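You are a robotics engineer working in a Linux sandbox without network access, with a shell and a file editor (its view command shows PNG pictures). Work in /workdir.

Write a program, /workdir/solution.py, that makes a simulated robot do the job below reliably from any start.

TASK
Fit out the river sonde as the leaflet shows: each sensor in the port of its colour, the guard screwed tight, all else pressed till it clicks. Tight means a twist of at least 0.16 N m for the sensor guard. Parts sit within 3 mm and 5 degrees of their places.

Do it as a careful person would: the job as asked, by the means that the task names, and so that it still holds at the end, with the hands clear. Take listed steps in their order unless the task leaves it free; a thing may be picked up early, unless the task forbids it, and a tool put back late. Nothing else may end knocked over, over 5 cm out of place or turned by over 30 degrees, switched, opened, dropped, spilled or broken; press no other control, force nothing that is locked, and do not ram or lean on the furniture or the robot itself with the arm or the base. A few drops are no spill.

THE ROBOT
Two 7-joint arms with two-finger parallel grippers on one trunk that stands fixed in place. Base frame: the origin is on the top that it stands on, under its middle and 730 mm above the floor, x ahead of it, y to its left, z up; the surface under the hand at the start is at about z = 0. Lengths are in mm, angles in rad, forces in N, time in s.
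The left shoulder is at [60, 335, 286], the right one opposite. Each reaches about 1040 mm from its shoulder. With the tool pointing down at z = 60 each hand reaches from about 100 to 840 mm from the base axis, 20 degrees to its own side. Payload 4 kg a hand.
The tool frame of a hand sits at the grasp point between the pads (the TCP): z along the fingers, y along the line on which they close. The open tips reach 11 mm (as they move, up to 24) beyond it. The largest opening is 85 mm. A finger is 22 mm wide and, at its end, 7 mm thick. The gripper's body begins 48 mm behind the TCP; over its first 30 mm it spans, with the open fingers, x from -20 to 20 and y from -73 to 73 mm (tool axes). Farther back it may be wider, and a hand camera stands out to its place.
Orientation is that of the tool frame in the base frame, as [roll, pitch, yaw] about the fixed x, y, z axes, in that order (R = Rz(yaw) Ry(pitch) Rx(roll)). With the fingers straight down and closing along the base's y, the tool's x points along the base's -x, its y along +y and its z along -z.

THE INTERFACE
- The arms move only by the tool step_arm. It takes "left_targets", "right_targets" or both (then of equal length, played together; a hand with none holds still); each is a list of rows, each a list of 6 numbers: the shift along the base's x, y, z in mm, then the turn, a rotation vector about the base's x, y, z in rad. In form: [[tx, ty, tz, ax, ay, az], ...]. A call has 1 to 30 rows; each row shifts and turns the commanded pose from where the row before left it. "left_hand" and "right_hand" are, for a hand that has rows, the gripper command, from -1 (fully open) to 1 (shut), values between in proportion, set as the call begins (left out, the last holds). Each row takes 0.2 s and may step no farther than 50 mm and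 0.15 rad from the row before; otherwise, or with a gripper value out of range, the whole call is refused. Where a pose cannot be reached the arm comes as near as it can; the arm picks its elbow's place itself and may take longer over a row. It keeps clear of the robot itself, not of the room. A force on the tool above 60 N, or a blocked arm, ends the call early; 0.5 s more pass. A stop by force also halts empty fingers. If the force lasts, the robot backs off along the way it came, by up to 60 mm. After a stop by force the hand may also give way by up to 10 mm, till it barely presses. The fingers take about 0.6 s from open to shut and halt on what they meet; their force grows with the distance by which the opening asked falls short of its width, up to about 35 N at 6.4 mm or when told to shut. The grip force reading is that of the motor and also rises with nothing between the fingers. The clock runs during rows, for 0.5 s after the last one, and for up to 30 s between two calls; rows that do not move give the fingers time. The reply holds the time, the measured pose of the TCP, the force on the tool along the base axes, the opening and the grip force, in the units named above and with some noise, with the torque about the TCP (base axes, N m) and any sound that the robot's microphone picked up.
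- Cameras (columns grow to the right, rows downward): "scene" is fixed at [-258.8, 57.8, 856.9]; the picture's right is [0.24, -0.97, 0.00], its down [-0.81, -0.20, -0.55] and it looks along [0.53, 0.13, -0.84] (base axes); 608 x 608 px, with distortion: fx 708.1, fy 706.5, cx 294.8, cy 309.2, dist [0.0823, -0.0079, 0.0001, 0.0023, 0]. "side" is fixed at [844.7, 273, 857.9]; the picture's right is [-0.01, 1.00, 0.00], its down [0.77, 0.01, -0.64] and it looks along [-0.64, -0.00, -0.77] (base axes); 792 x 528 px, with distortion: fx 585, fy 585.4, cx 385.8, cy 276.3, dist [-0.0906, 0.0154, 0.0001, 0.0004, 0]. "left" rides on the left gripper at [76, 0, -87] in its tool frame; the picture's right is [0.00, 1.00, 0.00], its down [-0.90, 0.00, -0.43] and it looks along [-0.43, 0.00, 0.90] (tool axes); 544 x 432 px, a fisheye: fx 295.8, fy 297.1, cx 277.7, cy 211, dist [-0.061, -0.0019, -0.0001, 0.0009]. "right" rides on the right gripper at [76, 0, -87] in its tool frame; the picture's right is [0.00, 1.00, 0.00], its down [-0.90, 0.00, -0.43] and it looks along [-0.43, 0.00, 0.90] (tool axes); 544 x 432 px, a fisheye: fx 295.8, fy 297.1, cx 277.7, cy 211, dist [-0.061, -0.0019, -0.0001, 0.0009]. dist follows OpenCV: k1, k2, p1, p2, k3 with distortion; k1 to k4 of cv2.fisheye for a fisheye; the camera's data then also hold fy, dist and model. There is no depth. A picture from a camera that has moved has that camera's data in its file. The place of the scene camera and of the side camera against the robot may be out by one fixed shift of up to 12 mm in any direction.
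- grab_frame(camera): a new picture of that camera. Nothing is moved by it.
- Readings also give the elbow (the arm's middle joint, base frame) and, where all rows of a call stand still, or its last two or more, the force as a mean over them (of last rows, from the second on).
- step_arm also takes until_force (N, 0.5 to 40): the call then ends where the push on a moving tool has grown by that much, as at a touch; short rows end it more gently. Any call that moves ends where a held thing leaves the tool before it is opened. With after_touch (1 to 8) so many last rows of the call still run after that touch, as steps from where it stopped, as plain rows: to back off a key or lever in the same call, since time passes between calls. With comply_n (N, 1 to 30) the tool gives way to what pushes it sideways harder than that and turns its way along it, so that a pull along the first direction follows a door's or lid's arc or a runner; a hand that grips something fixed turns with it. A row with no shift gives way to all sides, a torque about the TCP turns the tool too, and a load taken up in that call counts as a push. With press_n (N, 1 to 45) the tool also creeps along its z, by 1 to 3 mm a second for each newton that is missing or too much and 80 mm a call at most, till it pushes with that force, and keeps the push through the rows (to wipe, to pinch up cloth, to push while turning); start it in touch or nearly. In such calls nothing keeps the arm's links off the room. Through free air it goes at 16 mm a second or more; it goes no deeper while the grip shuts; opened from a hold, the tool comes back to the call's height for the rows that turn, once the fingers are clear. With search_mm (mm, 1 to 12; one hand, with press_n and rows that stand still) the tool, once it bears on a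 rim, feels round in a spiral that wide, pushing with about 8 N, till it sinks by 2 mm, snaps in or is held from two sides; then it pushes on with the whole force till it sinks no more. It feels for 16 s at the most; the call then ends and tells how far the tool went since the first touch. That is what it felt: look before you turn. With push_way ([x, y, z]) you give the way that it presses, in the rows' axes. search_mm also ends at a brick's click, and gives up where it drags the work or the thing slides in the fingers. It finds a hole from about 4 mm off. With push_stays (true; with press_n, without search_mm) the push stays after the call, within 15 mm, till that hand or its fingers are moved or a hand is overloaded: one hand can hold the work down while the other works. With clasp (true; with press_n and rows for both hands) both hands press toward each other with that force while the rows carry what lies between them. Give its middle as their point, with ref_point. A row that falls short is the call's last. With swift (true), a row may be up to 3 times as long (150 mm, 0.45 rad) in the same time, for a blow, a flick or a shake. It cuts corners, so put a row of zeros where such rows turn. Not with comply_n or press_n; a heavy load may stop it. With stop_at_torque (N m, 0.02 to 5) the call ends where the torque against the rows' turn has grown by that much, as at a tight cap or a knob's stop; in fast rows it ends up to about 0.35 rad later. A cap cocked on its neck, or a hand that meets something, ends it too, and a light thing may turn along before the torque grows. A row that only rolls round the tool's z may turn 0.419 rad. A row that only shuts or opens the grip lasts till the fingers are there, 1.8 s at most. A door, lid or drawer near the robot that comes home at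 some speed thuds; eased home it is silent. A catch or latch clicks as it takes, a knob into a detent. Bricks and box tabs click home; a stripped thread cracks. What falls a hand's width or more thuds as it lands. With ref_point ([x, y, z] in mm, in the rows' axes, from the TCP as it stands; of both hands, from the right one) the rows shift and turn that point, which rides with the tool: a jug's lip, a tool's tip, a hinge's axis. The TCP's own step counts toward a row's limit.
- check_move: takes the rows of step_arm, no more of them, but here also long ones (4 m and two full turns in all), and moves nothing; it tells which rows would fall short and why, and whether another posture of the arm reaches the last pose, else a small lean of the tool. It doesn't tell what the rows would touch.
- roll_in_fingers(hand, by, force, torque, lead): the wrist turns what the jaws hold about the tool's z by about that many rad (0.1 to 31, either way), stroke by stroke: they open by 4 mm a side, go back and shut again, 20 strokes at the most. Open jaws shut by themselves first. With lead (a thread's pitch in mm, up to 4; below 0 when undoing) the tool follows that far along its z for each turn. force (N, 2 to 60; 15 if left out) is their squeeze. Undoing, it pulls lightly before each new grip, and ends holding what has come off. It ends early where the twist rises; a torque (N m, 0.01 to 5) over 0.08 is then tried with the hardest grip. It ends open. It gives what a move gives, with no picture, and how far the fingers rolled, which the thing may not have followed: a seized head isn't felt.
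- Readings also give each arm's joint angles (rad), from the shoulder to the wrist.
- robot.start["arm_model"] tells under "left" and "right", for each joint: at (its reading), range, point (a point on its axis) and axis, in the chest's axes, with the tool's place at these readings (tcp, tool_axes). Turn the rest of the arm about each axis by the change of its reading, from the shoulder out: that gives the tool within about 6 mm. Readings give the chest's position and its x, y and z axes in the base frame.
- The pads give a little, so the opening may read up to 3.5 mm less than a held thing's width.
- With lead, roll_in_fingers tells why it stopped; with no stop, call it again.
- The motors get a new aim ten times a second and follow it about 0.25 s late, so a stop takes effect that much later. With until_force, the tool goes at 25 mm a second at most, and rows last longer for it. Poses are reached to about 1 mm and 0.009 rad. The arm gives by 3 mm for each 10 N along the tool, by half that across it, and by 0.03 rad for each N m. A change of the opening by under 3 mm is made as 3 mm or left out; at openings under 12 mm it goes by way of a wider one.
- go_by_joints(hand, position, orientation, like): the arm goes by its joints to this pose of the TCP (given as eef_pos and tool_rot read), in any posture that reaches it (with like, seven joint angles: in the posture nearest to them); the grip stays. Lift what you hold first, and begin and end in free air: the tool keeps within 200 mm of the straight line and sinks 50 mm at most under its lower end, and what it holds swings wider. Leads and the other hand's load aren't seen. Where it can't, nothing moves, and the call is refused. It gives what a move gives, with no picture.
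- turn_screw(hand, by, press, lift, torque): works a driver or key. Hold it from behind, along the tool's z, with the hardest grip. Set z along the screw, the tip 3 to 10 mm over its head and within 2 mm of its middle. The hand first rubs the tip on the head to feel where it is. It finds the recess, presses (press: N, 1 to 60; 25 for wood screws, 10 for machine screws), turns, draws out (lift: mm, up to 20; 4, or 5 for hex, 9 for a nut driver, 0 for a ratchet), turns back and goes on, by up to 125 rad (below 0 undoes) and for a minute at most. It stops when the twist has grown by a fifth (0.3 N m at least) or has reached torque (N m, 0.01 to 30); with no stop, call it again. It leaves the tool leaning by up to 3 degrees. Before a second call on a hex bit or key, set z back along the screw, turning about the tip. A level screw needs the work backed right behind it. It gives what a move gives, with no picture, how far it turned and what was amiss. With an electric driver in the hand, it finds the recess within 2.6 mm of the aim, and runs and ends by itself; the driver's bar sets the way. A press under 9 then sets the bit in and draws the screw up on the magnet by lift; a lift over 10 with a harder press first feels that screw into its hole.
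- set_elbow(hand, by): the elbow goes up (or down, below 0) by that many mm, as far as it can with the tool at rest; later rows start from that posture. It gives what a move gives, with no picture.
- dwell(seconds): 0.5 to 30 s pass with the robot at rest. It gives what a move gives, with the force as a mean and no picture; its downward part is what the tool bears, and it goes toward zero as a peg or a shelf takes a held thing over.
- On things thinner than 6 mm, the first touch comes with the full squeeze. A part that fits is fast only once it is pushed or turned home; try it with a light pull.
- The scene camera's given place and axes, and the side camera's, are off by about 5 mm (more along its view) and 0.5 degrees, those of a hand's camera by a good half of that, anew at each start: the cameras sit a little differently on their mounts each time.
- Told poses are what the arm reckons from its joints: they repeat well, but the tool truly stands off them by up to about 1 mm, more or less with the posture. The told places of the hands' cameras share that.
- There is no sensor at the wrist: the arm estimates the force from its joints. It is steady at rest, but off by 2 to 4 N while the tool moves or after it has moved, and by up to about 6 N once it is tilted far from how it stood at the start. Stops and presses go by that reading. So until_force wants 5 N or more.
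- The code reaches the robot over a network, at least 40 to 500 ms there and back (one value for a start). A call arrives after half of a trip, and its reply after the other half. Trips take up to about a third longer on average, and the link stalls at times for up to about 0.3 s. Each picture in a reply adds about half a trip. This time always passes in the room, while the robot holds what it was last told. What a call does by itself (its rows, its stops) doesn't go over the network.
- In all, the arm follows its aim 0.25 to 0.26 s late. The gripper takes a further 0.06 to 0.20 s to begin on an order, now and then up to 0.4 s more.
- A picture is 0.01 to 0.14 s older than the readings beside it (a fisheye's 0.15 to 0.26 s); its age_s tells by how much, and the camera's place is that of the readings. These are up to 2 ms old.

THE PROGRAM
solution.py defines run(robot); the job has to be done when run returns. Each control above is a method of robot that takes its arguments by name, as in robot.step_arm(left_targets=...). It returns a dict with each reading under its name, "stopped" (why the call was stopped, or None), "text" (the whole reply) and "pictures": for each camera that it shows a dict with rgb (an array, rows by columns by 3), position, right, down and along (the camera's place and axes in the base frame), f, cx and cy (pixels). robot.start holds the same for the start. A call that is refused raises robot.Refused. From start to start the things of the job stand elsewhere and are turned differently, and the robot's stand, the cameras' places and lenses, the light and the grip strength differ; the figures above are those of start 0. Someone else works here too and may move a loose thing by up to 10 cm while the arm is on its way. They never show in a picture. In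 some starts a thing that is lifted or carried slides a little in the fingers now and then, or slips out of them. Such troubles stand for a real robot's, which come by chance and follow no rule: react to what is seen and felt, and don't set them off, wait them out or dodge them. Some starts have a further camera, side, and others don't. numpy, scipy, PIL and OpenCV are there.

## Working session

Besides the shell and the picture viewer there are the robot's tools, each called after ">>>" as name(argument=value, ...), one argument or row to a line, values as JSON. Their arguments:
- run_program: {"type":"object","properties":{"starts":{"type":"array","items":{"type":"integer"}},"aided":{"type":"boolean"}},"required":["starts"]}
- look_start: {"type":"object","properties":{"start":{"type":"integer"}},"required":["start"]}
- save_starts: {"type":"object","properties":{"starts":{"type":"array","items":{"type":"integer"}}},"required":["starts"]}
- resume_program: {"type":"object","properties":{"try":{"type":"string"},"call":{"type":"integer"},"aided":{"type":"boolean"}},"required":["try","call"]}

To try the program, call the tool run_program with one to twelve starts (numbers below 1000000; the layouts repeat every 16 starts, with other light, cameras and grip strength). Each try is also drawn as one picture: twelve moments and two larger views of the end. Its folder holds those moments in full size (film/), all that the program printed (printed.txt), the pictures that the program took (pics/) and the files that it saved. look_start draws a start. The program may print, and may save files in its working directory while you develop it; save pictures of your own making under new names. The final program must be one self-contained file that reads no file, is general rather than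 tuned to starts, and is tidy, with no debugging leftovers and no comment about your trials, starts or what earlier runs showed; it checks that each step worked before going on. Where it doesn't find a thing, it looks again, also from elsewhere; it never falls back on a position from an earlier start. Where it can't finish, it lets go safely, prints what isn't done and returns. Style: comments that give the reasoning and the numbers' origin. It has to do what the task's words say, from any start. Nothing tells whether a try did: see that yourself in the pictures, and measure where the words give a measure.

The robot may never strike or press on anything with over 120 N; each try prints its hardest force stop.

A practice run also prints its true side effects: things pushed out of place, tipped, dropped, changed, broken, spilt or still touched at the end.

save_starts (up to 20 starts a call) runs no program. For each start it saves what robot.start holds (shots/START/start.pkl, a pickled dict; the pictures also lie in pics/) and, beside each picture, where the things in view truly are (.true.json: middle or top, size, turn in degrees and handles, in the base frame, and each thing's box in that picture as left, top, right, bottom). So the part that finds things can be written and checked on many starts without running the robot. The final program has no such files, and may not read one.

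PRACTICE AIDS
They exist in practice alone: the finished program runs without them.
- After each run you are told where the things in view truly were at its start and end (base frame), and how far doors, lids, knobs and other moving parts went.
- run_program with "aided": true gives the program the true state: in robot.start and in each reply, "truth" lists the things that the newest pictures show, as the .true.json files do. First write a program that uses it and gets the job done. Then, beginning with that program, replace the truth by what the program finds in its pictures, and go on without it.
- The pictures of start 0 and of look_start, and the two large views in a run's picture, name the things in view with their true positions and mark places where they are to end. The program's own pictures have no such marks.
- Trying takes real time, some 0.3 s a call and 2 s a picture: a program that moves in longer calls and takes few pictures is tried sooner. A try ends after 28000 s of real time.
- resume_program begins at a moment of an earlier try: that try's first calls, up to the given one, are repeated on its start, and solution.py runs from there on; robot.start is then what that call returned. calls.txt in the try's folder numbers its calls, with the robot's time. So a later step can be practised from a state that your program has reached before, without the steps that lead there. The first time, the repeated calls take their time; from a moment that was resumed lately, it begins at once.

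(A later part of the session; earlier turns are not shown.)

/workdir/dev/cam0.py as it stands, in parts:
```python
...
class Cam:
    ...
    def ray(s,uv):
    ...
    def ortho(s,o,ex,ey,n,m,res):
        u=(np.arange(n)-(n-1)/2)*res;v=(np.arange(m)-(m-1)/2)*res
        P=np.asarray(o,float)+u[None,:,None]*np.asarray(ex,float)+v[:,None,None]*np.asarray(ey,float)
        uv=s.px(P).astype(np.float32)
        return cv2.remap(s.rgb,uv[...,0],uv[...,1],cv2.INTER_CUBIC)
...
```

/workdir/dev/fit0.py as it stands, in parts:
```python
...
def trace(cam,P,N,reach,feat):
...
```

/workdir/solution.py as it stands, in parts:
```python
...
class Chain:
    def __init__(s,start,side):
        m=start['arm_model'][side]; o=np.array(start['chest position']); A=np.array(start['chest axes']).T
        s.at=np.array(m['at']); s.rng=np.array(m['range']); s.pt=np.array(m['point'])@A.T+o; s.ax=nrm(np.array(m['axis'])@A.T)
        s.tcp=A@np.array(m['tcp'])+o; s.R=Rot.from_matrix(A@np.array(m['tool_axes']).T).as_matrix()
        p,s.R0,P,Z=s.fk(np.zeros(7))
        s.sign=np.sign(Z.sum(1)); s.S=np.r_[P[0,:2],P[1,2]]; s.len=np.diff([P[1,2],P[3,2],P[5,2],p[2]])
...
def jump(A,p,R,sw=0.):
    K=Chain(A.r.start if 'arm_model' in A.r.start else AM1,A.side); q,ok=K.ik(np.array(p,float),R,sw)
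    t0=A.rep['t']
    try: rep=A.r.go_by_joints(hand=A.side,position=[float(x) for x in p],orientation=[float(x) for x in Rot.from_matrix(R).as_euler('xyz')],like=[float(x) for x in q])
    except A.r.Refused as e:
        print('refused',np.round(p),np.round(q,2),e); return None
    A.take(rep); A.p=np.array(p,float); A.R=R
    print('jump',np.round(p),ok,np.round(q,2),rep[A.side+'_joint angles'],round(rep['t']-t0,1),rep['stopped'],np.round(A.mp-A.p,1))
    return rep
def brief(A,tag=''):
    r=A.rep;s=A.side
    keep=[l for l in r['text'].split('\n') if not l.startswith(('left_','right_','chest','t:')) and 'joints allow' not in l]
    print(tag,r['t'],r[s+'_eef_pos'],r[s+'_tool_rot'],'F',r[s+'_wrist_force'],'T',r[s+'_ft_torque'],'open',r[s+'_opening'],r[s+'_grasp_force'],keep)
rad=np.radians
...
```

```bash
cd /workdir; python3 - <<'E'
import sys;sys.path.insert(0,'/workdir/dev')
from cam0 import *
import pickle
np.set_printoptions(precision=0,suppress=True,linewidth=200)
C={s:Cam(pickle.load(open(f'shots/{s}/start.pkl','rb'))['pictures']['scene']) for s in range(16)}
k=608/700
def u(x,y): return np.array([x%700,y%700])*k
from scipy.optimize import least_squares
obs={1:(1399,422),4:(0,480),5:(700,272),8:(699,330),13:(1399,1078),14:(222,700),9:(712,0),2:(120,862),7:(1065,1399),12:(322,699)}
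def res(x):
    o=[]
    for s,v in obs.items():
        d=C[s].ray(u(*v));n=np.cross(d,[x[1],0,1]);n/=np.linalg.norm(n);o.append(n@(np.array([x[0],0,100])-C[s].p))
    return o
s=least_squares(res,[0,-.3]);print(list(s.x),s.fun)
# hand shape from side-on scene views
from PIL import Image
ims=[]
for st,side in((15,'left'),(13,'right'),(9,'left'),(6,'right')):
    S=pickle.load(open(f'shots/{st}/start.pkl','rb'));c=C[st]
    from kin1 import *
    p=np.array(S[side+'_eef_pos']);R=Rot.from_euler('xyz',S[side+'_tool_rot']).as_matrix()
    if st==6: im=c.ortho(p-R[:,2]*100+R[:,0]*40,R[:,1],R[:,2],300,330,1.)
    else: im=c.ortho(p-R[:,2]*100,R[:,0],R[:,2],300,330,1.)
    im=np.ascontiguousarray(im); im[:,149]=im[:,199]=im[:,99]=im[:,249]=(255,0,0); im[264]=im[214]=im[164]=im[114]=im[64]=(255,0,0); ims.append(im)
Image.fromarray(np.hstack(ims)).save('dev/o.png')
E
```

```text
[np.float64(2.9388020994313524), np.float64(-0.2534795004721972)] [  3.   2.   2.  -3.  -7. -19.  -5.   7.   5.  -5.]
```

View /workdir/dev/o.png

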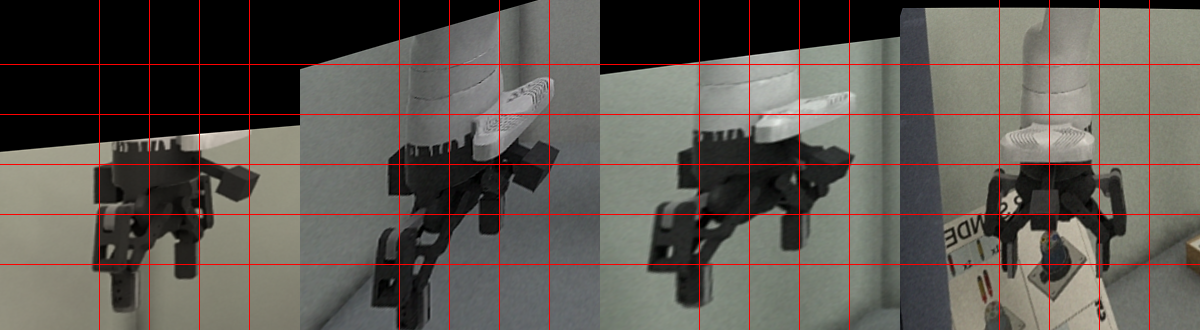

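```bash
cd /workdir; python3 - <<'E'
import pickle,numpy as np
for run,lo in(('008',-7),('007',1)):
    log=pickle.load(open(f'runs/{run}_start1/log.pkl','rb'))
    for n,k,r in log[lo:][:7]:
        if n=='step_arm': print(run,np.round(np.sum(k['right_targets'],0),1),len(k['right_targets']),{a:b for a,b in k.items() if 'targets' not in a},r['right_eef_pos'],r['right_wrist_force'],r['stopped'])
log=pickle.load(open(f'runs/005_start1/log.pkl','rb'))
for n,k,r in log:
    if 'search_mm' in k or 'until_force' in k: print([x for x in r if x not in log[3][2]],r['stopped'],r.get('heard'))
print([ (k,r[k]) for n,_,r in log if 'search_mm' in _ for k in r if 'went' in k])
E
```

```text
008 [0. 0. 0. 0. 0. 0.] 10 {'press_n': 15} [269.8, 29.3, 213.0] [-2.4, -3.6, 10.6] None
008 [0. 0. 0. 0. 0. 0.] 10 {'press_n': 28} [269.6, 29.0, 211.5] [-4.6, -9.8, 23.8] None
008 [0. 0. 0. 0. 0. 0.] 4 {'right_hand': -1.0} [269.5, 28.8, 211.5] [-0.3, -0.4, 2.2] None
008 [0. 0. 0. 0. 0. 0.] 2 {} [269.5, 28.9, 211.5] [-0.3, -0.4, 2.2] None
008 [ 0.  0. 60.  0.  0.  0.] 2 {} [269.1, 29.7, 259.6] [0.2, -1.2, 0.8] None
007 [0. 0. 0. 0. 0. 0.] 10 {'press_n': 22} [271.1, 29.6, 178.9] [-1.2, -4.2, 20.2] None
007 [0. 0. 0. 0. 0. 0.] 3 {'right_hand': 0.2941176470588235} [270.3, 29.5, 178.9] [-0.7, -1.6, 1.9] None
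007 [ 0.  0. 70.  0.  0.  0.] 5 {} [270.8, 28.9, 239.9] [-1.0, -1.5, 0.0] None
007 [0. 0. 0. 0. 0. 0.] 2 {} [270.8, 28.8, 239.6] [-1.0, -1.5, -0.1] None
007 [-113.8 -123.8    9.4    0.    -0.     0.6] 7 {'right_hand': -1.0} [157.5, -95.1, 248.8] [0.0, -0.5, 2.4] None
007 [   0.    0. -130.    0.    0.    0.] 4 {} [157.5, -95.1, 118.8] [-1.3, -2.2, 2.6] None
007 [  0.   0. -88.   0.   0.   0.] 6 {} [157.4, -94.9, 30.5] [-0.5, -1.2, 2.1] None
['stopped in row 12 (right hand)'] stopped in row 12 (right hand): the force on the tool changed by as much as was asked; the commanded pose now lies on the row's line, as far along as the tool got None
['stopped in row 5 (right hand)'] stopped in row 5 (right hand): the force on the tool changed by as much as was asked; the commanded pose now lies on the row's line, as far along as the tool got None
['heard', 'stopped in row 8 (right hand)'] stopped in row 8 (right hand): the force on the tool changed by as much as was asked; the commanded pose now lies on the row's line, as far along as the tool got snap
['stopped in row 7 (right hand)'] stopped in row 7 (right hand): the force on the tool changed by as much as was asked; the commanded pose now lies on the row's line, as far along as the tool got None
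['left_mean force', 'right_mean force', 'the right tool went since the first touch', 'heard', 'stopped in row 3 (right hand)'] stopped in row 3 (right hand): it sank and bears again, or is held from two sides; the commanded pose is now the measured one snap
[] None None
['stopped in row 8 (right hand)'] stopped in row 8 (right hand): the force on the tool changed by as much as was asked; the commanded pose now lies on the row's line, as far along as the tool got None
['left_mean force', 'right_mean force', 'the right tool went since the first touch', 'heard', 'stopped in row 3 (right hand)'] stopped in row 3 (right hand): it sank and bears again, or is held from two sides; the commanded pose is now the measured one snap
[('the right tool went since the first touch', [-2.1, 1.9, -10.1]), ('the right tool went since the first touch', [1.4, 2.6, -10.1])]
```

```bash
mkdir -p /workdir/src; cd /workdir; cat > src/10_geo.py <<'E'

import copy
import itertools

import cv2
import numpy as np
from scipy.ndimage import gaussian_filter1d
from scipy.optimize import least_squares
from scipy.spatial.transform import Rotation

# --------------------------------------------------------------------------
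# Sizes in mm, measured on the parts with the hand cameras and by touch. The
# bench top is z = 0.
# --------------------------------------------------------------------------
COLOURS = ("yellow", "red", "blue", "green")   # leaflet, steps 2 and 3
FACE_Z = 83.0             # the sonde's face, which carries the ports
PORT_R = 15.9             # from the sonde's axis to a coloured port
RING_R = 7.1              # outer radius of a port's coloured ring
PORT_DEPTH = 10.0         # a pin's tip sinks this far when it is home
HOLDER_Z = 37.0           # top of the holder
HOLDER_FLOOR = 7.0        # bottom of its holes
HOLDER_PITCH = 40.0
SENSOR_LEN, SENSOR_R = 80.0, 6.0
SLEEVE = (27.0, 74.0)     # the coloured sleeve, from the pin's tip; the black cap follows
WIPER_LEN, HUB_R, HUB_LEN = 102.0, 7.0, 14.0
GUARD_LEN, GUARD_R = 122.0, 29.0
THREAD_BAND, TOP_BAND = 30.0, 24.0   # the guard's closed ends: the longer one is threaded
GUARD_REST_Z = 74.0       # its foot when it lies on the start of the thread
GUARD_HOME_Z = 68.0       # and on the sonde's shoulder, three turns later
THREAD_PITCH = 2.0
SINKER_R, SINKER_H, SPIGOT_H = 29.0, 25.0, 7.5
LEAFLET_W, LEAFLET_H, LEAFLET_LEAN, LEAFLET_DEPTH = 420.0, 265.0, 0.5, 193.0

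# The trunk: a foot, a plate on it and a pole that leans back; (end, end, radius).
TRUNK = (((0, 0, 0), (0, 0, 60), 50), ((-75, 0, 100), (45, 0, 100), 38),
         ((0, 0, 105), (-225, 0, 1000), 28))

UP = np.array([0.0, 0.0, 1.0])
DEG = np.pi / 180


class Trouble(Exception):
    """A step went wrong in a way that a fresh look and another try may mend."""


def unit(v):
    v = np.asarray(v, float)
    return v / np.maximum(np.linalg.norm(v, axis=-1, keepdims=True), 1e-9)


def wrap(angle):
    return (angle + np.pi) % (2 * np.pi) - np.pi


def level(angle):
    """The level unit vector(s) at this bearing."""
    return np.stack([np.cos(angle), np.sin(angle), 0 * np.asarray(angle, float)], -1)


def bearing(v):
    return np.arctan2(v[1], v[0])


def at_height(p, z):
    return np.array([p[0], p[1], z], float)


def spin(vectors):
    """Rotation matrices of rotation vectors, in any batch shape."""
    v = np.asarray(vectors, float)
    return Rotation.from_rotvec(v.reshape(-1, 3)).as_matrix().reshape(v.shape + (3,))


def turn_between(a, b):
    """The rotation vector(s), in base axes, from orientation a to b."""
    m = b @ np.swapaxes(a, -1, -2)
    return Rotation.from_matrix(m.reshape(-1, 3, 3)).as_rotvec().reshape(m.shape[:-1])


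def tool_axes(heading, lean=0.0):
    """Fingers down and closing level; the camera looks toward `heading`, and
    the fingers lean that way by `lean` (at 90 degrees the camera is beneath)."""
    return spin(UP * heading) @ spin([0, -lean, 0]) @ np.diag([-1.0, 1.0, -1.0])


def across(axis):
    """Two unit vectors square to the axis and to each other."""
    a = unit(np.cross(axis, UP if abs(axis[2]) < 0.9 else [1.0, 0, 0]))
    return a, np.cross(axis, a)


def to_segment(points, a, b):
    a, d = np.asarray(a, float), np.subtract(b, a, dtype=float)
    t = np.clip((points - a) @ d / max(d @ d, 1e-9), 0, 1)
    return np.linalg.norm(points - a - t[..., None] * d, axis=-1)
E
cat > src/40_arm.py <<'E'


# --------------------------------------------------------------------------
# Arms. The robot keeps clear of itself but not of the room, and it picks the
# elbow's place by taking the smallest joint step for each row. So each route
# is played through on a model first.
# --------------------------------------------------------------------------
class Chain:
    """One arm's kinematics, for whole batches of poses at a time."""

    def __init__(self, start, side):
        model = start["arm_model"][side]
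        origin, axes = np.array(start["chest position"]), np.array(start["chest axes"])
        self.reading = np.array(model["at"])
        self.low, self.high = np.array(model["range"]).T
        self.points = np.array(model["point"]) @ axes + origin
        self.axes = unit(np.array(model["axis"]) @ axes)
        self.tcp = np.array(model["tcp"]) @ axes + origin
        self.tool = Rotation.from_matrix((np.array(model["tool_axes"]) @ axes).T).as_matrix()
        # With all joints at zero the arm stands straight up, its axes along z and y in turn.
        tcp, self.upright, joints, along = self.forward(np.zeros(7))
        self.signs = np.sign(along.sum(1))
        self.shoulder = at_height(joints[0], joints[1, 2])
        self.links = np.diff([joints[1, 2], joints[3, 2], joints[5, 2], tcp[2]])

    def forward(self, q):
        """The TCP, the tool's axes, and a point and the axis of each joint."""
        q = np.asarray(q, float)
        turns = spin(self.axes * (q - self.reading)[..., None])
        R, t = np.broadcast_to(np.eye(3), q.shape[:-1] + (3, 3)), np.zeros(q.shape[:-1] + (3,))
        joints, along = [], []
        for i in range(7):
            joints.append(R @ self.points[i] + t)
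            along.append(R @ self.axes[i])
            R = R @ turns[..., i, :, :]
            t = joints[-1] - R @ self.points[i]
        return R @ self.tcp + t, R @ self.tool, np.stack(joints, -2), np.stack(along, -2)

    def toward(self, q, p, R):
        """The smallest joint step toward a pose nearby, and how far off (mm) q was."""
        tcp, tool, joints, along = self.forward(q)
        J = np.concatenate([np.cross(along, tcp[..., None, :] - joints) / 1000, along], -1)
        gap = np.concatenate([(p - tcp) / 1000, turn_between(tool, R)], -1)
        step = J @ np.linalg.solve(np.swapaxes(J, -1, -2) @ J + 1e-5 * np.eye(6), gap[..., None])
        return q + np.clip(step[..., 0], -0.5, 0.5), 1000 * np.linalg.norm(gap, axis=-1)

    def posture(self, p, R, swivel=0.0):
        """Joint angles for a pose, with the elbow `swivel` off its highest place
        (NaN if out of reach): a shoulder-elbow-wrist triangle, then polished."""
        upper, fore, hand = self.links
        wrist = p - hand * R[..., 2] - self.shoulder
        span, n = np.linalg.norm(wrist, axis=-1, keepdims=True), unit(wrist)
        cos = np.clip((upper ** 2 + span ** 2 - fore ** 2) / (2 * upper * span), -0.999, 0.999)
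        aside, swivel = unit(np.cross(UP, n)), np.asarray(swivel)[..., None]
        u = n * cos + np.sqrt(1 - cos ** 2) * (np.cross(n, aside) * np.cos(swivel) + aside * np.sin(swivel))
        v = unit(wrist - upper * u)
        hinge = unit(np.cross(u, v))

        def zyz(m):
            return np.stack([np.arctan2(m[..., 1, 2], m[..., 0, 2]), np.arccos(np.clip(m[..., 2, 2], -1, 1)),
                             np.arctan2(m[..., 2, 1], -m[..., 2, 0])], -1)

        def untwisted(angles, k):
            flipped = wrap(angles * [1, -1, 1] + [np.pi, 0, np.pi])
            return np.where(np.abs(angles[..., k:k + 1]) > 0.75 * np.pi, flipped, angles)

        first = untwisted(zyz(np.stack([np.cross(hinge, u), hinge, u], -1)), 2)
        last = untwisted(zyz(np.stack([np.cross(hinge, v), hinge, v], -2) @ R @ self.upright.T), 0)
        bend = np.arccos(np.clip((u * v).sum(-1, keepdims=True), -1, 1))
        q = np.concatenate([first, bend, last], -1) * self.signs
        for _ in range(4):
            q, off = self.toward(q, p, R)
        return np.where(off[..., None] < 1, q, np.nan)

    def follow(self, q, p, R):
        """The postures that the robot will take along a dense row of poses."""
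        postures = []
        for k in range(len(p)):
            for _ in range(2):
                q, off = self.toward(q, p[k], R[k])
            if off > 10:
                return None
            postures.append(q)
        return np.array(postures)

    def slack(self, q):
        """How far the joint nearest its end still is from it."""
        return np.minimum(q - self.low, self.high - q).min(-1)


# Balls (x, y, z, radius; tool axes) that cover the hand behind the fingers:
# palm, finger links, camera and the wrist's housing.
HAND_BALLS = np.array([[0, 0, -80, 40], [0, 0, -125, 52], [0, 48, -52, 26], [0, -48, -52, 26],
                       [83, 0, -97, 23], [55, 25, -160, 26], [55, -25, -160, 26]], float)
OPEN_FINGERS = np.array([[0, 52, -2, 15], [0, -52, -2, 15]], float)
STILL = [[0.0] * 6]


def dense(poses, mm=25.0, rad=0.1):
    """Poses at small steps along straight moves through the given ones."""
    ps, Rs = [poses[0][0]], [poses[0][1]]
    for (p0, R0), (p1, R1) in zip(poses, poses[1:]):
        turn = turn_between(R0, R1)
        n = int(max(np.linalg.norm(p1 - p0) / mm, np.linalg.norm(turn) / rad) + 0.999)
        for k in range(1, n + 1):
            ps.append(p0 + (p1 - p0) * k / n)
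            Rs.append(spin(turn * k / n) @ R0)
    return np.array(ps), np.array(Rs)


def rows_along(p, R):
    return np.hstack([np.diff(p, axis=0), turn_between(R[:-1], R[1:])]).tolist()


class Room:
    """What the arms have to keep clear of."""

    def __init__(self):
        self.things = {}      # name: (end, end, radius)
        self.leaflet = None   # middle of its lower edge, and the level way into it
        self.bench = None     # the sonde's place, and the level way to the back wall

    def distance(self, points, ignore=()):
        d = [points[..., 2]]
        d += [to_segment(points, a, b) - r for a, b, r in TRUNK]
        d += [to_segment(points, a, b) - r for name, (a, b, r) in self.things.items() if name not in ignore]
        if self.leaflet is not None:
            foot, inward = self.leaflet
            deep, aside = (points - foot) @ inward, (points - foot) @ np.cross(UP, inward)
            d.append(np.max([(LEAFLET_LEAN * points[..., 2] - deep) / np.hypot(1, LEAFLET_LEAN),
                             points[..., 2] - LEAFLET_H, deep - LEAFLET_DEPTH,
                             np.abs(aside) - LEAFLET_W / 2 - 15], axis=0))
        if self.bench is not None:
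            # The sonde is screwed square to the bench, near its middle: the walls
            # stand over 350 mm behind it and over 590 mm to either side.
            middle, inward = self.bench
            d.append(350 - (points - middle) @ inward)
            d.append(590 - np.abs((points - middle) @ np.cross(UP, inward)))
        return np.min(d, axis=0)


class Arm:
    """One arm: its readings, its moves and the routes that are safe for it."""

    def __init__(self, robot, side, room, readings):
        self.robot, self.side, self.room, self.readings = robot, side, room, readings
        self.chain = Chain(robot.start, side)
        self.other = None
        self.load = OPEN_FINGERS         # balls round the fingers and what they hold
        self.mount = None                # the camera's error on its mount, once measured
        self.sonde = None                # the sonde as this arm reckons its place
        self.parked = False
        self.aim = self.pose             # the commanded pose, from which rows count

    @property
    def pose(self):
        return (np.array(self.readings[self.side + "_eef_pos"]),
                Rotation.from_euler("xyz", self.readings[self.side + "_tool_rot"]).as_matrix())

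    @property
    def q(self):
        return np.array(self.readings[self.side + "_joint angles"])

    @property
    def opening(self):
        return self.readings[self.side + "_opening"]

    def call(self, name, **arguments):
        reply = getattr(self.robot, name)(**arguments)
        self.readings.update(reply)
        return reply

    def step(self, rows, opening=None, **options):
        """Plays rows, 30 to a call, and keeps track of the commanded pose."""
        if opening is not None:
            options[self.side + "_hand"] = float(np.clip(1 - 2 * opening / 85, -1, 1))
        for k in range(0, len(rows), 30):
            part = [[float(x) for x in row] for row in rows[k:k + 30]]
            reply = self.call("step_arm", **{self.side + "_targets": part}, **options)
            p, R = self.aim
            for row in part:
                p, R = p + row[:3], spin(row[3:]) @ R
            # Poses are reached to about 1 mm and 0.009 rad; more means that a
            # stop, a press or a limit has moved the commanded pose.
            short = np.linalg.norm(self.pose[0] - p) > 2.5 or np.linalg.norm(turn_between(R, self.pose[1])) > 0.025
            self.aim = self.pose if short or reply["stopped"] or "press_n" in options else (p, R)
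            if reply["stopped"] or "out of reach" in reply["text"]:
                break
        return reply

    def move(self, p, R=None, mm=40.0, **options):
        """A straight move in rows of `mm`."""
        rows = rows_along(*dense([self.aim, (p, self.aim[1] if R is None else R)], mm, 0.12))
        return self.step(rows or STILL, **options)

    def settle(self, p, R=None):
        """Takes out what the arm is short of a pose close by, as its readings tell."""
        R = self.aim[1] if R is None else R
        for _ in range(3):
            gap = np.r_[p - self.pose[0], turn_between(self.pose[1], R)]
            if np.linalg.norm(gap[:3]) < 0.45 and np.linalg.norm(gap[3:]) < 0.005:
                return
            n = int(max(np.linalg.norm(gap[:3]) / 10, np.linalg.norm(gap[3:]) / 0.1)) + 1
            self.step([gap / n] * n + STILL)

    def grip(self, opening):
        """Opens or shuts the fingers and gives them their 0.6 s."""
        self.step(STILL * 3, opening=opening)
        return self.opening

    def look(self):
        return View(self.robot.grab_frame(camera=self.side)["pictures"][self.side], self)

    def balls(self, q, load):
        """Centres and radii of balls that cover the arm in these postures."""
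        tcp, tool, joints, _ = self.chain.forward(q)
        shoulder, elbow, wrist = (joints[..., k, None, :] for k in (1, 3, 5))
        share = np.linspace(0, 1, 6)[1:, None]
        hand = np.vstack([HAND_BALLS, load])
        centres = [shoulder + share[1:] * (elbow - shoulder), elbow + share * (wrist - elbow),
                   wrist + share[:2] * 1.1 * (tcp[..., None, :] - wrist),
                   tcp[..., None, :] + hand[:, :3] @ np.swapaxes(tool, -1, -2)]
        return np.concatenate(centres, -2), np.r_[[50.0] * 4, [46.0] * 7, hand[:, 3]]

    def clearance(self, q, load, ignore=(), other=True):
        """The least gap between the arm and the room, or the other arm as it stands."""
        centres, radii = self.balls(q, load)
        gap = self.room.distance(centres, ignore)
        for arm in (self, self.other):
            column = to_segment(centres, at_height(arm.chain.shoulder, 0), arm.chain.shoulder) - 50
            gap = np.minimum(gap, column)
        if other:
            theirs, sizes = self.other.balls(self.other.q, OPEN_FINGERS)
            gap = np.minimum(gap, (np.linalg.norm(centres[..., None, :] - theirs, axis=-1) - sizes - 10).min(-1))
        return (gap - radii).min(-1)

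    def rate(self, options, load=np.zeros((0, 4)), ignore=()):
        """For each option, a list of poses to go through: how awkward it is for
        this arm (inf: impossible), and the best posture for its first pose."""
        p = np.array([[pose[0] for pose in option] for option in options])
        R = np.array([[pose[1] for pose in option] for option in options])
        costs, firsts = [], []
        for swivel in (0.0, 0.45, -0.45):
            q = self.chain.posture(p, R, swivel)
            reached = ~np.isnan(q).any(-1)
            q = np.nan_to_num(q)
            slack, gap = self.chain.slack(q), self.clearance(q, load, ignore, other=False)
            cost = (4 * np.clip(0.35 - slack, 0, None) + np.clip(50 - gap, 0, None) / 30
                    + 2 * np.clip(0.6 - q[..., 3], 0, None)             # a stretched elbow
                    + np.clip(0.35 - np.abs(q[..., 5]), 0, None))       # a straight wrist
            possible = reached & (slack > 0.05) & (gap > 6) & (q[..., 3] > 0.3)
            smooth = (np.abs(np.diff(q, axis=1)).max(-1) < 1.2).all(-1)
            costs.append(np.where(possible.all(-1) & smooth, cost.max(-1) + abs(swivel), np.inf))
            firsts.append(q[:, 0])
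        best = np.argmin(costs, axis=0)
        return np.min(costs, axis=0), np.array(firsts)[best, np.arange(len(options))]

    def route(self, goal, posture, then):
        """Dense poses to the goal, or None. They follow an even turn of all joints,
        which keeps these off their ends, and are raised as far as the room demands."""
        even = np.linspace(self.q, posture, int(np.abs(posture - self.q).max() / 0.15) + 2)
        p, R, _, _ = self.chain.forward(even)
        share = np.linspace(0, 1, len(p))[:, None]
        p = p + (1 - share) * (self.aim[0] - p[0]) + share * (goal[0] - p[-1])
        R[0], R[-1] = self.aim[1], goal[1]
        ends = self.clearance(even[[0, -1]], self.load)
        for floor in (0, 190, 250, 310, 370, 430):
            raised = [(at_height(a, max(a[2], floor)), b) for a, b in zip(p, R)]
            path = dense([self.aim] + raised + [goal])
            postures = self.chain.follow(self.q, *path)
            if postures is None or self.chain.slack(postures).min() < min(0.03, self.chain.slack(self.q) - 0.005):
                continue
            # 25 mm of room is wanted, but less has to do near an end that has less.
            wanted = np.full(len(postures), 25.0)
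            for end, pose in zip(ends, (self.aim, goal)):
                wanted = np.minimum(wanted, end - 3 + 0.1 * np.linalg.norm((path[0] - pose[0])[:, :2], axis=1))
            if (self.clearance(postures, self.load) < wanted).any():
                continue
            onward = self.chain.follow(postures[-1], *dense([goal] + then))
            if onward is not None and self.chain.slack(onward).min() > 0.03:
                return path
        return None

    def robot_agrees(self, path, then):
        """Asks the robot, which knows its own body best, about a route."""
        keep = np.unique(np.linspace(0, len(path[0]) - 1, 30 - len(then)).round().astype(int))
        p = np.array(list(path[0][keep]) + [pose[0] for pose in then])
        R = np.array(list(path[1][keep]) + [pose[1] for pose in then])
        try:
            return len(p) < 2 or "every row is in reach" in self.robot.check_move(
                **{self.side + "_targets": rows_along(p, R)})["text"]
        except self.robot.Refused:      # too long to be asked about in one go
            return True

    def by_joints(self, posture):
        """Goes by the joints if that way is free; it also puts the elbow back up."""
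        even = np.linspace(self.q, posture, 40)
        gap = self.clearance(even, self.load)
        if gap.min() < min(25, gap[0] - 3, gap[-1] - 3):
            return False
        p, R, _, _ = self.chain.forward(posture)
        try:
            reply = self.call("go_by_joints", hand=self.side, position=p.tolist(), like=posture.tolist(),
                              orientation=Rotation.from_matrix(R).as_euler("xyz").tolist())
        except self.robot.Refused:
            return False
        self.aim = self.pose
        return not reply["stopped"]

    def travel(self, poses, posture, opening=None):
        """Goes to the first pose so that straight moves through the others can follow."""
        goal, then = poses[0], list(poses[1:])
        path = self.route(goal, posture, then)
        if path is None:
            here = self.chain.posture(*self.pose)
            drifted = np.abs(here - self.q).max() > 0.25 and self.chain.slack(here) > 0.03
            if drifted and self.by_joints(here):
                path = self.route(goal, posture, then)
        if path is None and self.by_joints(posture):
            path = self.route(goal, posture, then)
        if path is None or not self.robot_agrees(path, then):
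            return False
        self.parked = False
        reply = self.step(rows_along(*thinned(*path)) + STILL, opening=opening)
        if reply["stopped"]:
            raise Trouble("the %s arm met something on its way" % self.side)
        return np.linalg.norm(self.pose[0] - goal[0]) < 4

    def go_to_best(self, options, extra=0.0, opening=None, **rating):
        """Travels to the handiest option that works and returns its index."""
        cost, postures = self.rate(options, **rating)
        cost = cost + extra + 0.1 * np.abs(postures - self.q).max(-1)
        for k in np.argsort(cost)[:6]:
            if np.isfinite(cost[k]) and self.travel(options[k], postures[k], opening):
                return k
        raise Trouble("the %s arm finds no way there" % self.side)

    def park(self):
        """Stands the arm up over its own foot, where the other can pass beneath the hand."""
        if self.parked:
            return
        posture = np.array([0, -0.2, 0, 0.6, 0, 1.85, np.clip(self.q[6], -2.4, 2.4)])
        if not self.travel([self.chain.forward(posture)[:2]], posture):
            raise Trouble("the %s arm can't get out of the way" % self.side)
        self.parked = True


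def thinned(p, R):
    """Drops poses from a dense route as long as a row stays under 45 mm and 0.14 rad."""
    keep = [0]
    for k in range(1, len(p) - 1):
        step = p[k + 1] - p[keep[-1]]
        corner = to_segment(p[k], p[keep[-1]], p[k + 1]) > 2
        if corner or np.linalg.norm(step) > 45 or np.linalg.norm(turn_between(R[keep[-1]], R[k + 1])) > 0.14:
            keep.append(k)
    keep.append(len(p) - 1)
    return p[keep], R[keep]
E
cat > dev/exp.py <<'E'
class View:
    def __init__(s,*a): pass
CAMERA=np.array([76.,0,-87])
def run(robot):
    room=Room(); rd=dict(robot.start); L,R=[Arm(robot,s,room,rd) for s in('left','right')]; L.other=R;R.other=L
    for A in(R,L):
        A.move(at_height(A.aim[0],max(A.aim[0][2],350)))
    def pose(cam,h,l):
        T=tool_axes(h*DEG,l*DEG); return np.array(cam,float)-T@CAMERA,T
    for A,p in((R,pose((260,-190,450),90,-10)),(L,pose((260,280,450),-90,-10))):
        q=A.chain.posture(*p); t=rd['t']; ok=A.by_joints(q); print(A.side,ok,np.round(q,2),A.q,rd['t']-t)
    R.look();L.look()
    robot.grab_frame(camera='scene')
    L.park(); print('park',L.q,rd['t'])
    for p in(pose((330,120,450),20,-20),pose((200,0,450),180,-10)):
        R.go_to_best([[p]]); R.look(); print(R.q,rd['t'])
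E
cat > dev/build.sh <<'E'
#!/bin/bash
# build.sh [extra files]: solution.py from the parts
cd /workdir; cat src/*.py "$@" > solution.py; python3 -m py_compile solution.py
E
chmod +x dev/build.sh
cat > dev/fake.py <<'E'
"""A kinematic stand-in for the robot, to try routes without the simulator."""
import pickle,numpy as np
from scipy.spatial.transform import Rotation as Rot
class Fake:
    class Refused(Exception): pass
    def __init__(s,S,n):
        s.S=S; s.start=pickle.load(open(f'/workdir/shots/{n}/start.pkl','rb')); s.r={k:v for k,v in s.start.items() if k!='pictures'}
        s.ch={a:S.Chain(s.start,a) for a in('left','right')}; s.q={a:np.array(s.start[a+'_joint angles']) for a in s.ch}; s.trace=[]; s.jumps=0
    def rep(s,a,dt):
        p,R,_,_=s.ch[a].forward(s.q[a]); s.r['t']+=dt
        s.r.update({a+'_eef_pos':list(p),a+'_tool_rot':list(Rot.from_matrix(R).as_euler('xyz')),a+'_joint angles':list(s.q[a]),'text':'','stopped':None}); return dict(s.r)
    def step_arm(s,**k):
        a='left' if 'left_targets' in k else 'right'; p,R,_,_=s.ch[a].forward(s.q[a])
        for row in k[a+'_targets']:
            assert np.linalg.norm(row[:3])<=50 and np.linalg.norm(row[3:])<=.15
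            p=p+row[:3];R=s.S.spin(row[3:])@R
            for _ in range(3): s.q[a],off=s.ch[a].toward(s.q[a],p,R)
            s.trace.append((a,s.q[a]))
        return s.rep(a,.2*len(k[a+'_targets'])+.7)
    def go_by_joints(s,hand,position,orientation,like):
        for q in np.linspace(s.q[hand],like,20): s.trace.append((hand,q))
        s.q[hand]=np.array(like); s.jumps+=1; return s.rep(hand,8)
    def check_move(s,**k): return {'text':'every row is in reach'}
    def grab_frame(s,camera): return {'pictures':{camera:None}}
E
dev/build.sh dev/exp.py; python3 - <<'E'
import sys;sys.path[:0]=['/workdir','/workdir/dev']
import solution as S,numpy as np,time,io,contextlib
from fake import Fake
for n in range(16):
    f=Fake(S,n);t=time.time()
    with contextlib.redirect_stdout(io.StringIO()) as o: S.run(f)
    el=[f.ch[a].forward(q) for a,q in f.trace if a=='left']
    print(n,round(time.time()-t,1),round(f.r['t']),f.jumps,'False' in o.getvalue(),'left elbow y0 %d max %d'%(f.start['left_elbow'][1],max(e[2][3,1] for e in el)),'tcp ymax %d'%max(e[0][1] for e in el),'zmin %d'%min(f.ch[a].forward(q)[0][2] for a,q in f.trace[6:]),'xmax %d'%max(f.ch[a].forward(q)[0][0] for a,q in f.trace))
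print(o.getvalue())
E
```

```text
Traceback (most recent call last):
  File "<stdin>", line 6, in <module>
  File "/workdir/solution.py", line 468, in run
    R.go_to_best([[p]]); R.look(); print(R.q,rd['t'])
    ~~~~~~~~~~~~^^^^^^^
  File "/workdir/solution.py", line 431, in go_to_best
    raise Trouble("the %s arm finds no way there" % self.side)
solution.Trouble: the right arm finds no way there
```

```bash
cd /workdir; ls; ls src dev runs; cat src/10_geo.py; cat dev/build.sh dev/tail.py dev/fake.py dev/exp.py
```

```text
__pycache__
dev
pics
runs
shots
solution.py
src
start0
dev:
am1.py
base.py
build.sh
cam0.py
exp.py
fake.py
fit0.py
kin0.py
kin1.py
leaf.png
lib0.py
o.png
parts.png
sc0.png
sc1.png
sc2.png
sc3.png
summ.py
tail.py

runs:
002_start1
003_start1
004_start1
005_start1
006_start1
007_start1
008_start1
009_start1
010_start1

src:
10_geo.py
40_arm.py

import copy
import itertools

import cv2
import numpy as np
from scipy.ndimage import gaussian_filter1d
from scipy.optimize import least_squares
from scipy.spatial.transform import Rotation

# --------------------------------------------------------------------------
# Sizes in mm, measured on the parts with the hand cameras and by touch. The
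# bench top is z = 0.
# --------------------------------------------------------------------------
COLOURS = ("yellow", "red", "blue", "green")   # leaflet, steps 2 and 3
FACE_Z = 83.0             # the sonde's face, which carries the ports
PORT_R = 15.9             # from the sonde's axis to a coloured port
RING_R = 7.1              # outer radius of a port's coloured ring
PORT_DEPTH = 10.0         # a pin's tip sinks this far when it is home
HOLDER_Z = 37.0           # top of the holder
HOLDER_FLOOR = 7.0        # bottom of its holes
HOLDER_PITCH = 40.0
SENSOR_LEN, SENSOR_R = 80.0, 6.0
SLEEVE = (27.0, 74.0)     # the coloured sleeve, from the pin's tip; the black cap follows
WIPER_LEN, HUB_R, HUB_LEN = 102.0, 7.0, 14.0
GUARD_LEN, GUARD_R = 122.0, 29.0
THREAD_BAND, TOP_BAND = 30.0, 24.0   # the guard's closed ends: the longer one is threaded
GUARD_REST_Z = 74.0       # its foot when it lies on the start of the thread
GUARD_HOME_Z = 68.0       # and on the sonde's shoulder, three turns later
THREAD_PITCH = 2.0
SINKER_R, SINKER_H, SPIGOT_H = 29.0, 25.0, 7.5
LEAFLET_W, LEAFLET_H, LEAFLET_LEAN, LEAFLET_DEPTH = 420.0, 265.0, 0.5, 193.0

# The trunk: a foot, a plate on it and a pole that leans back; (end, end, radius).
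TRUNK = (((0, 0, 0), (0, 0, 60), 50), ((-75, 0, 100), (45, 0, 100), 38),
         ((0, 0, 105), (-225, 0, 1000), 28))

UP = np.array([0.0, 0.0, 1.0])
DEG = np.pi / 180


class Trouble(Exception):
    """A step went wrong in a way that a fresh look and another try may mend."""


def unit(v):
    v = np.asarray(v, float)
    return v / np.maximum(np.linalg.norm(v, axis=-1, keepdims=True), 1e-9)


def wrap(angle):
    return (angle + np.pi) % (2 * np.pi) - np.pi


def level(angle):
    """The level unit vector(s) at this bearing."""
    return np.stack([np.cos(angle), np.sin(angle), 0 * np.asarray(angle, float)], -1)


def bearing(v):
    return np.arctan2(v[1], v[0])


def at_height(p, z):
    return np.array([p[0], p[1], z], float)


def spin(vectors):
    """Rotation matrices of rotation vectors, in any batch shape."""
    v = np.asarray(vectors, float)
    return Rotation.from_rotvec(v.reshape(-1, 3)).as_matrix().reshape(v.shape + (3,))


def turn_between(a, b):
    """The rotation vector(s), in base axes, from orientation a to b."""
    m = b @ np.swapaxes(a, -1, -2)
    return Rotation.from_matrix(m.reshape(-1, 3, 3)).as_rotvec().reshape(m.shape[:-1])


def tool_axes(heading, lean=0.0):
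    """Fingers down and closing level; the camera looks toward `heading`, and
    the fingers lean that way by `lean` (at 90 degrees the camera is beneath)."""
    return spin(UP * heading) @ spin([0, -lean, 0]) @ np.diag([-1.0, 1.0, -1.0])


def across(axis):
    """Two unit vectors square to the axis and to each other."""
    a = unit(np.cross(axis, UP if abs(axis[2]) < 0.9 else [1.0, 0, 0]))
    return a, np.cross(axis, a)


def to_segment(points, a, b):
    a, d = np.asarray(a, float), np.subtract(b, a, dtype=float)
    t = np.clip((points - a) @ d / max(d @ d, 1e-9), 0, 1)
    return np.linalg.norm(points - a - t[..., None] * d, axis=-1)
#!/bin/bash
# build.sh [extra files]: solution.py from the parts
cd /workdir; cat src/*.py "$@" > solution.py; python3 -m py_compile solution.py

# ---- development only: records every call ----
import pickle as _pk, traceback as _tb, time as _tm
class _Rec:
    def __init__(s, r): s._r=r; s.start=r.start; s.Refused=r.Refused; s.log=[('start',{},r.start)]
    def __getattr__(s, n):
        f=getattr(s._r,n)
        def g(**k):
            try: rep=f(**k)
            except s._r.Refused as e:
                s.log.append((n,k,{'refused':str(e)})); raise
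            s.log.append((n,k,rep)); return rep
        return g
_run=run
def run(robot):
    r=_Rec(robot)
    try: _run(r)
    except Exception: _tb.print_exc()
    finally:
        _pk.dump(r.log,open('log.pkl','wb'))
"""A kinematic stand-in for the robot, to try routes without the simulator."""
import pickle,numpy as np
from scipy.spatial.transform import Rotation as Rot
class Fake:
    class Refused(Exception): pass
    def __init__(s,S,n):
        s.S=S; s.start=pickle.load(open(f'/workdir/shots/{n}/start.pkl','rb')); s.r={k:v for k,v in s.start.items() if k!='pictures'}
        s.ch={a:S.Chain(s.start,a) for a in('left','right')}; s.q={a:np.array(s.start[a+'_joint angles']) for a in s.ch}; s.trace=[]; s.jumps=0
    def rep(s,a,dt):
        p,R,_,_=s.ch[a].forward(s.q[a]); s.r['t']+=dt
        s.r.update({a+'_eef_pos':list(p),a+'_tool_rot':list(Rot.from_matrix(R).as_euler('xyz')),a+'_joint angles':list(s.q[a]),'text':'','stopped':None}); return dict(s.r)
    def step_arm(s,**k):
        a='left' if 'left_targets' in k else 'right'; p,R,_,_=s.ch[a].forward(s.q[a])
        for row in k[a+'_targets']:
            assert np.linalg.norm(row[:3])<=50 and np.linalg.norm(row[3:])<=.15
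            p=p+row[:3];R=s.S.spin(row[3:])@R
            for _ in range(3): s.q[a],off=s.ch[a].toward(s.q[a],p,R)
            s.trace.append((a,s.q[a]))
        return s.rep(a,.2*len(k[a+'_targets'])+.7)
    def go_by_joints(s,hand,position,orientation,like):
        for q in np.linspace(s.q[hand],like,20): s.trace.append((hand,q))
        s.q[hand]=np.array(like); s.jumps+=1; return s.rep(hand,8)
    def check_move(s,**k): return {'text':'every row is in reach'}
    def grab_frame(s,camera): return {'pictures':{camera:None}}
class View:
    def __init__(s,*a): pass
CAMERA=np.array([76.,0,-87])
def run(robot):
    room=Room(); rd=dict(robot.start); L,R=[Arm(robot,s,room,rd) for s in('left','right')]; L.other=R;R.other=L
    for A in(R,L):
        A.move(at_height(A.aim[0],max(A.aim[0][2],350)))
    def pose(cam,h,l):
        T=tool_axes(h*DEG,l*DEG); return np.array(cam,float)-T@CAMERA,T
    for A,p in((R,pose((260,-190,450),90,-10)),(L,pose((260,280,450),-90,-10))):
        q=A.chain.posture(*p); t=rd['t']; ok=A.by_joints(q); print(A.side,ok,np.round(q,2),A.q,rd['t']-t)
    R.look();L.look()
    robot.grab_frame(camera='scene')
    L.park(); print('park',L.q,rd['t'])
    for p in(pose((330,120,450),20,-20),pose((200,0,450),180,-10)):
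        R.go_to_best([[p]]); R.look(); print(R.q,rd['t'])
```

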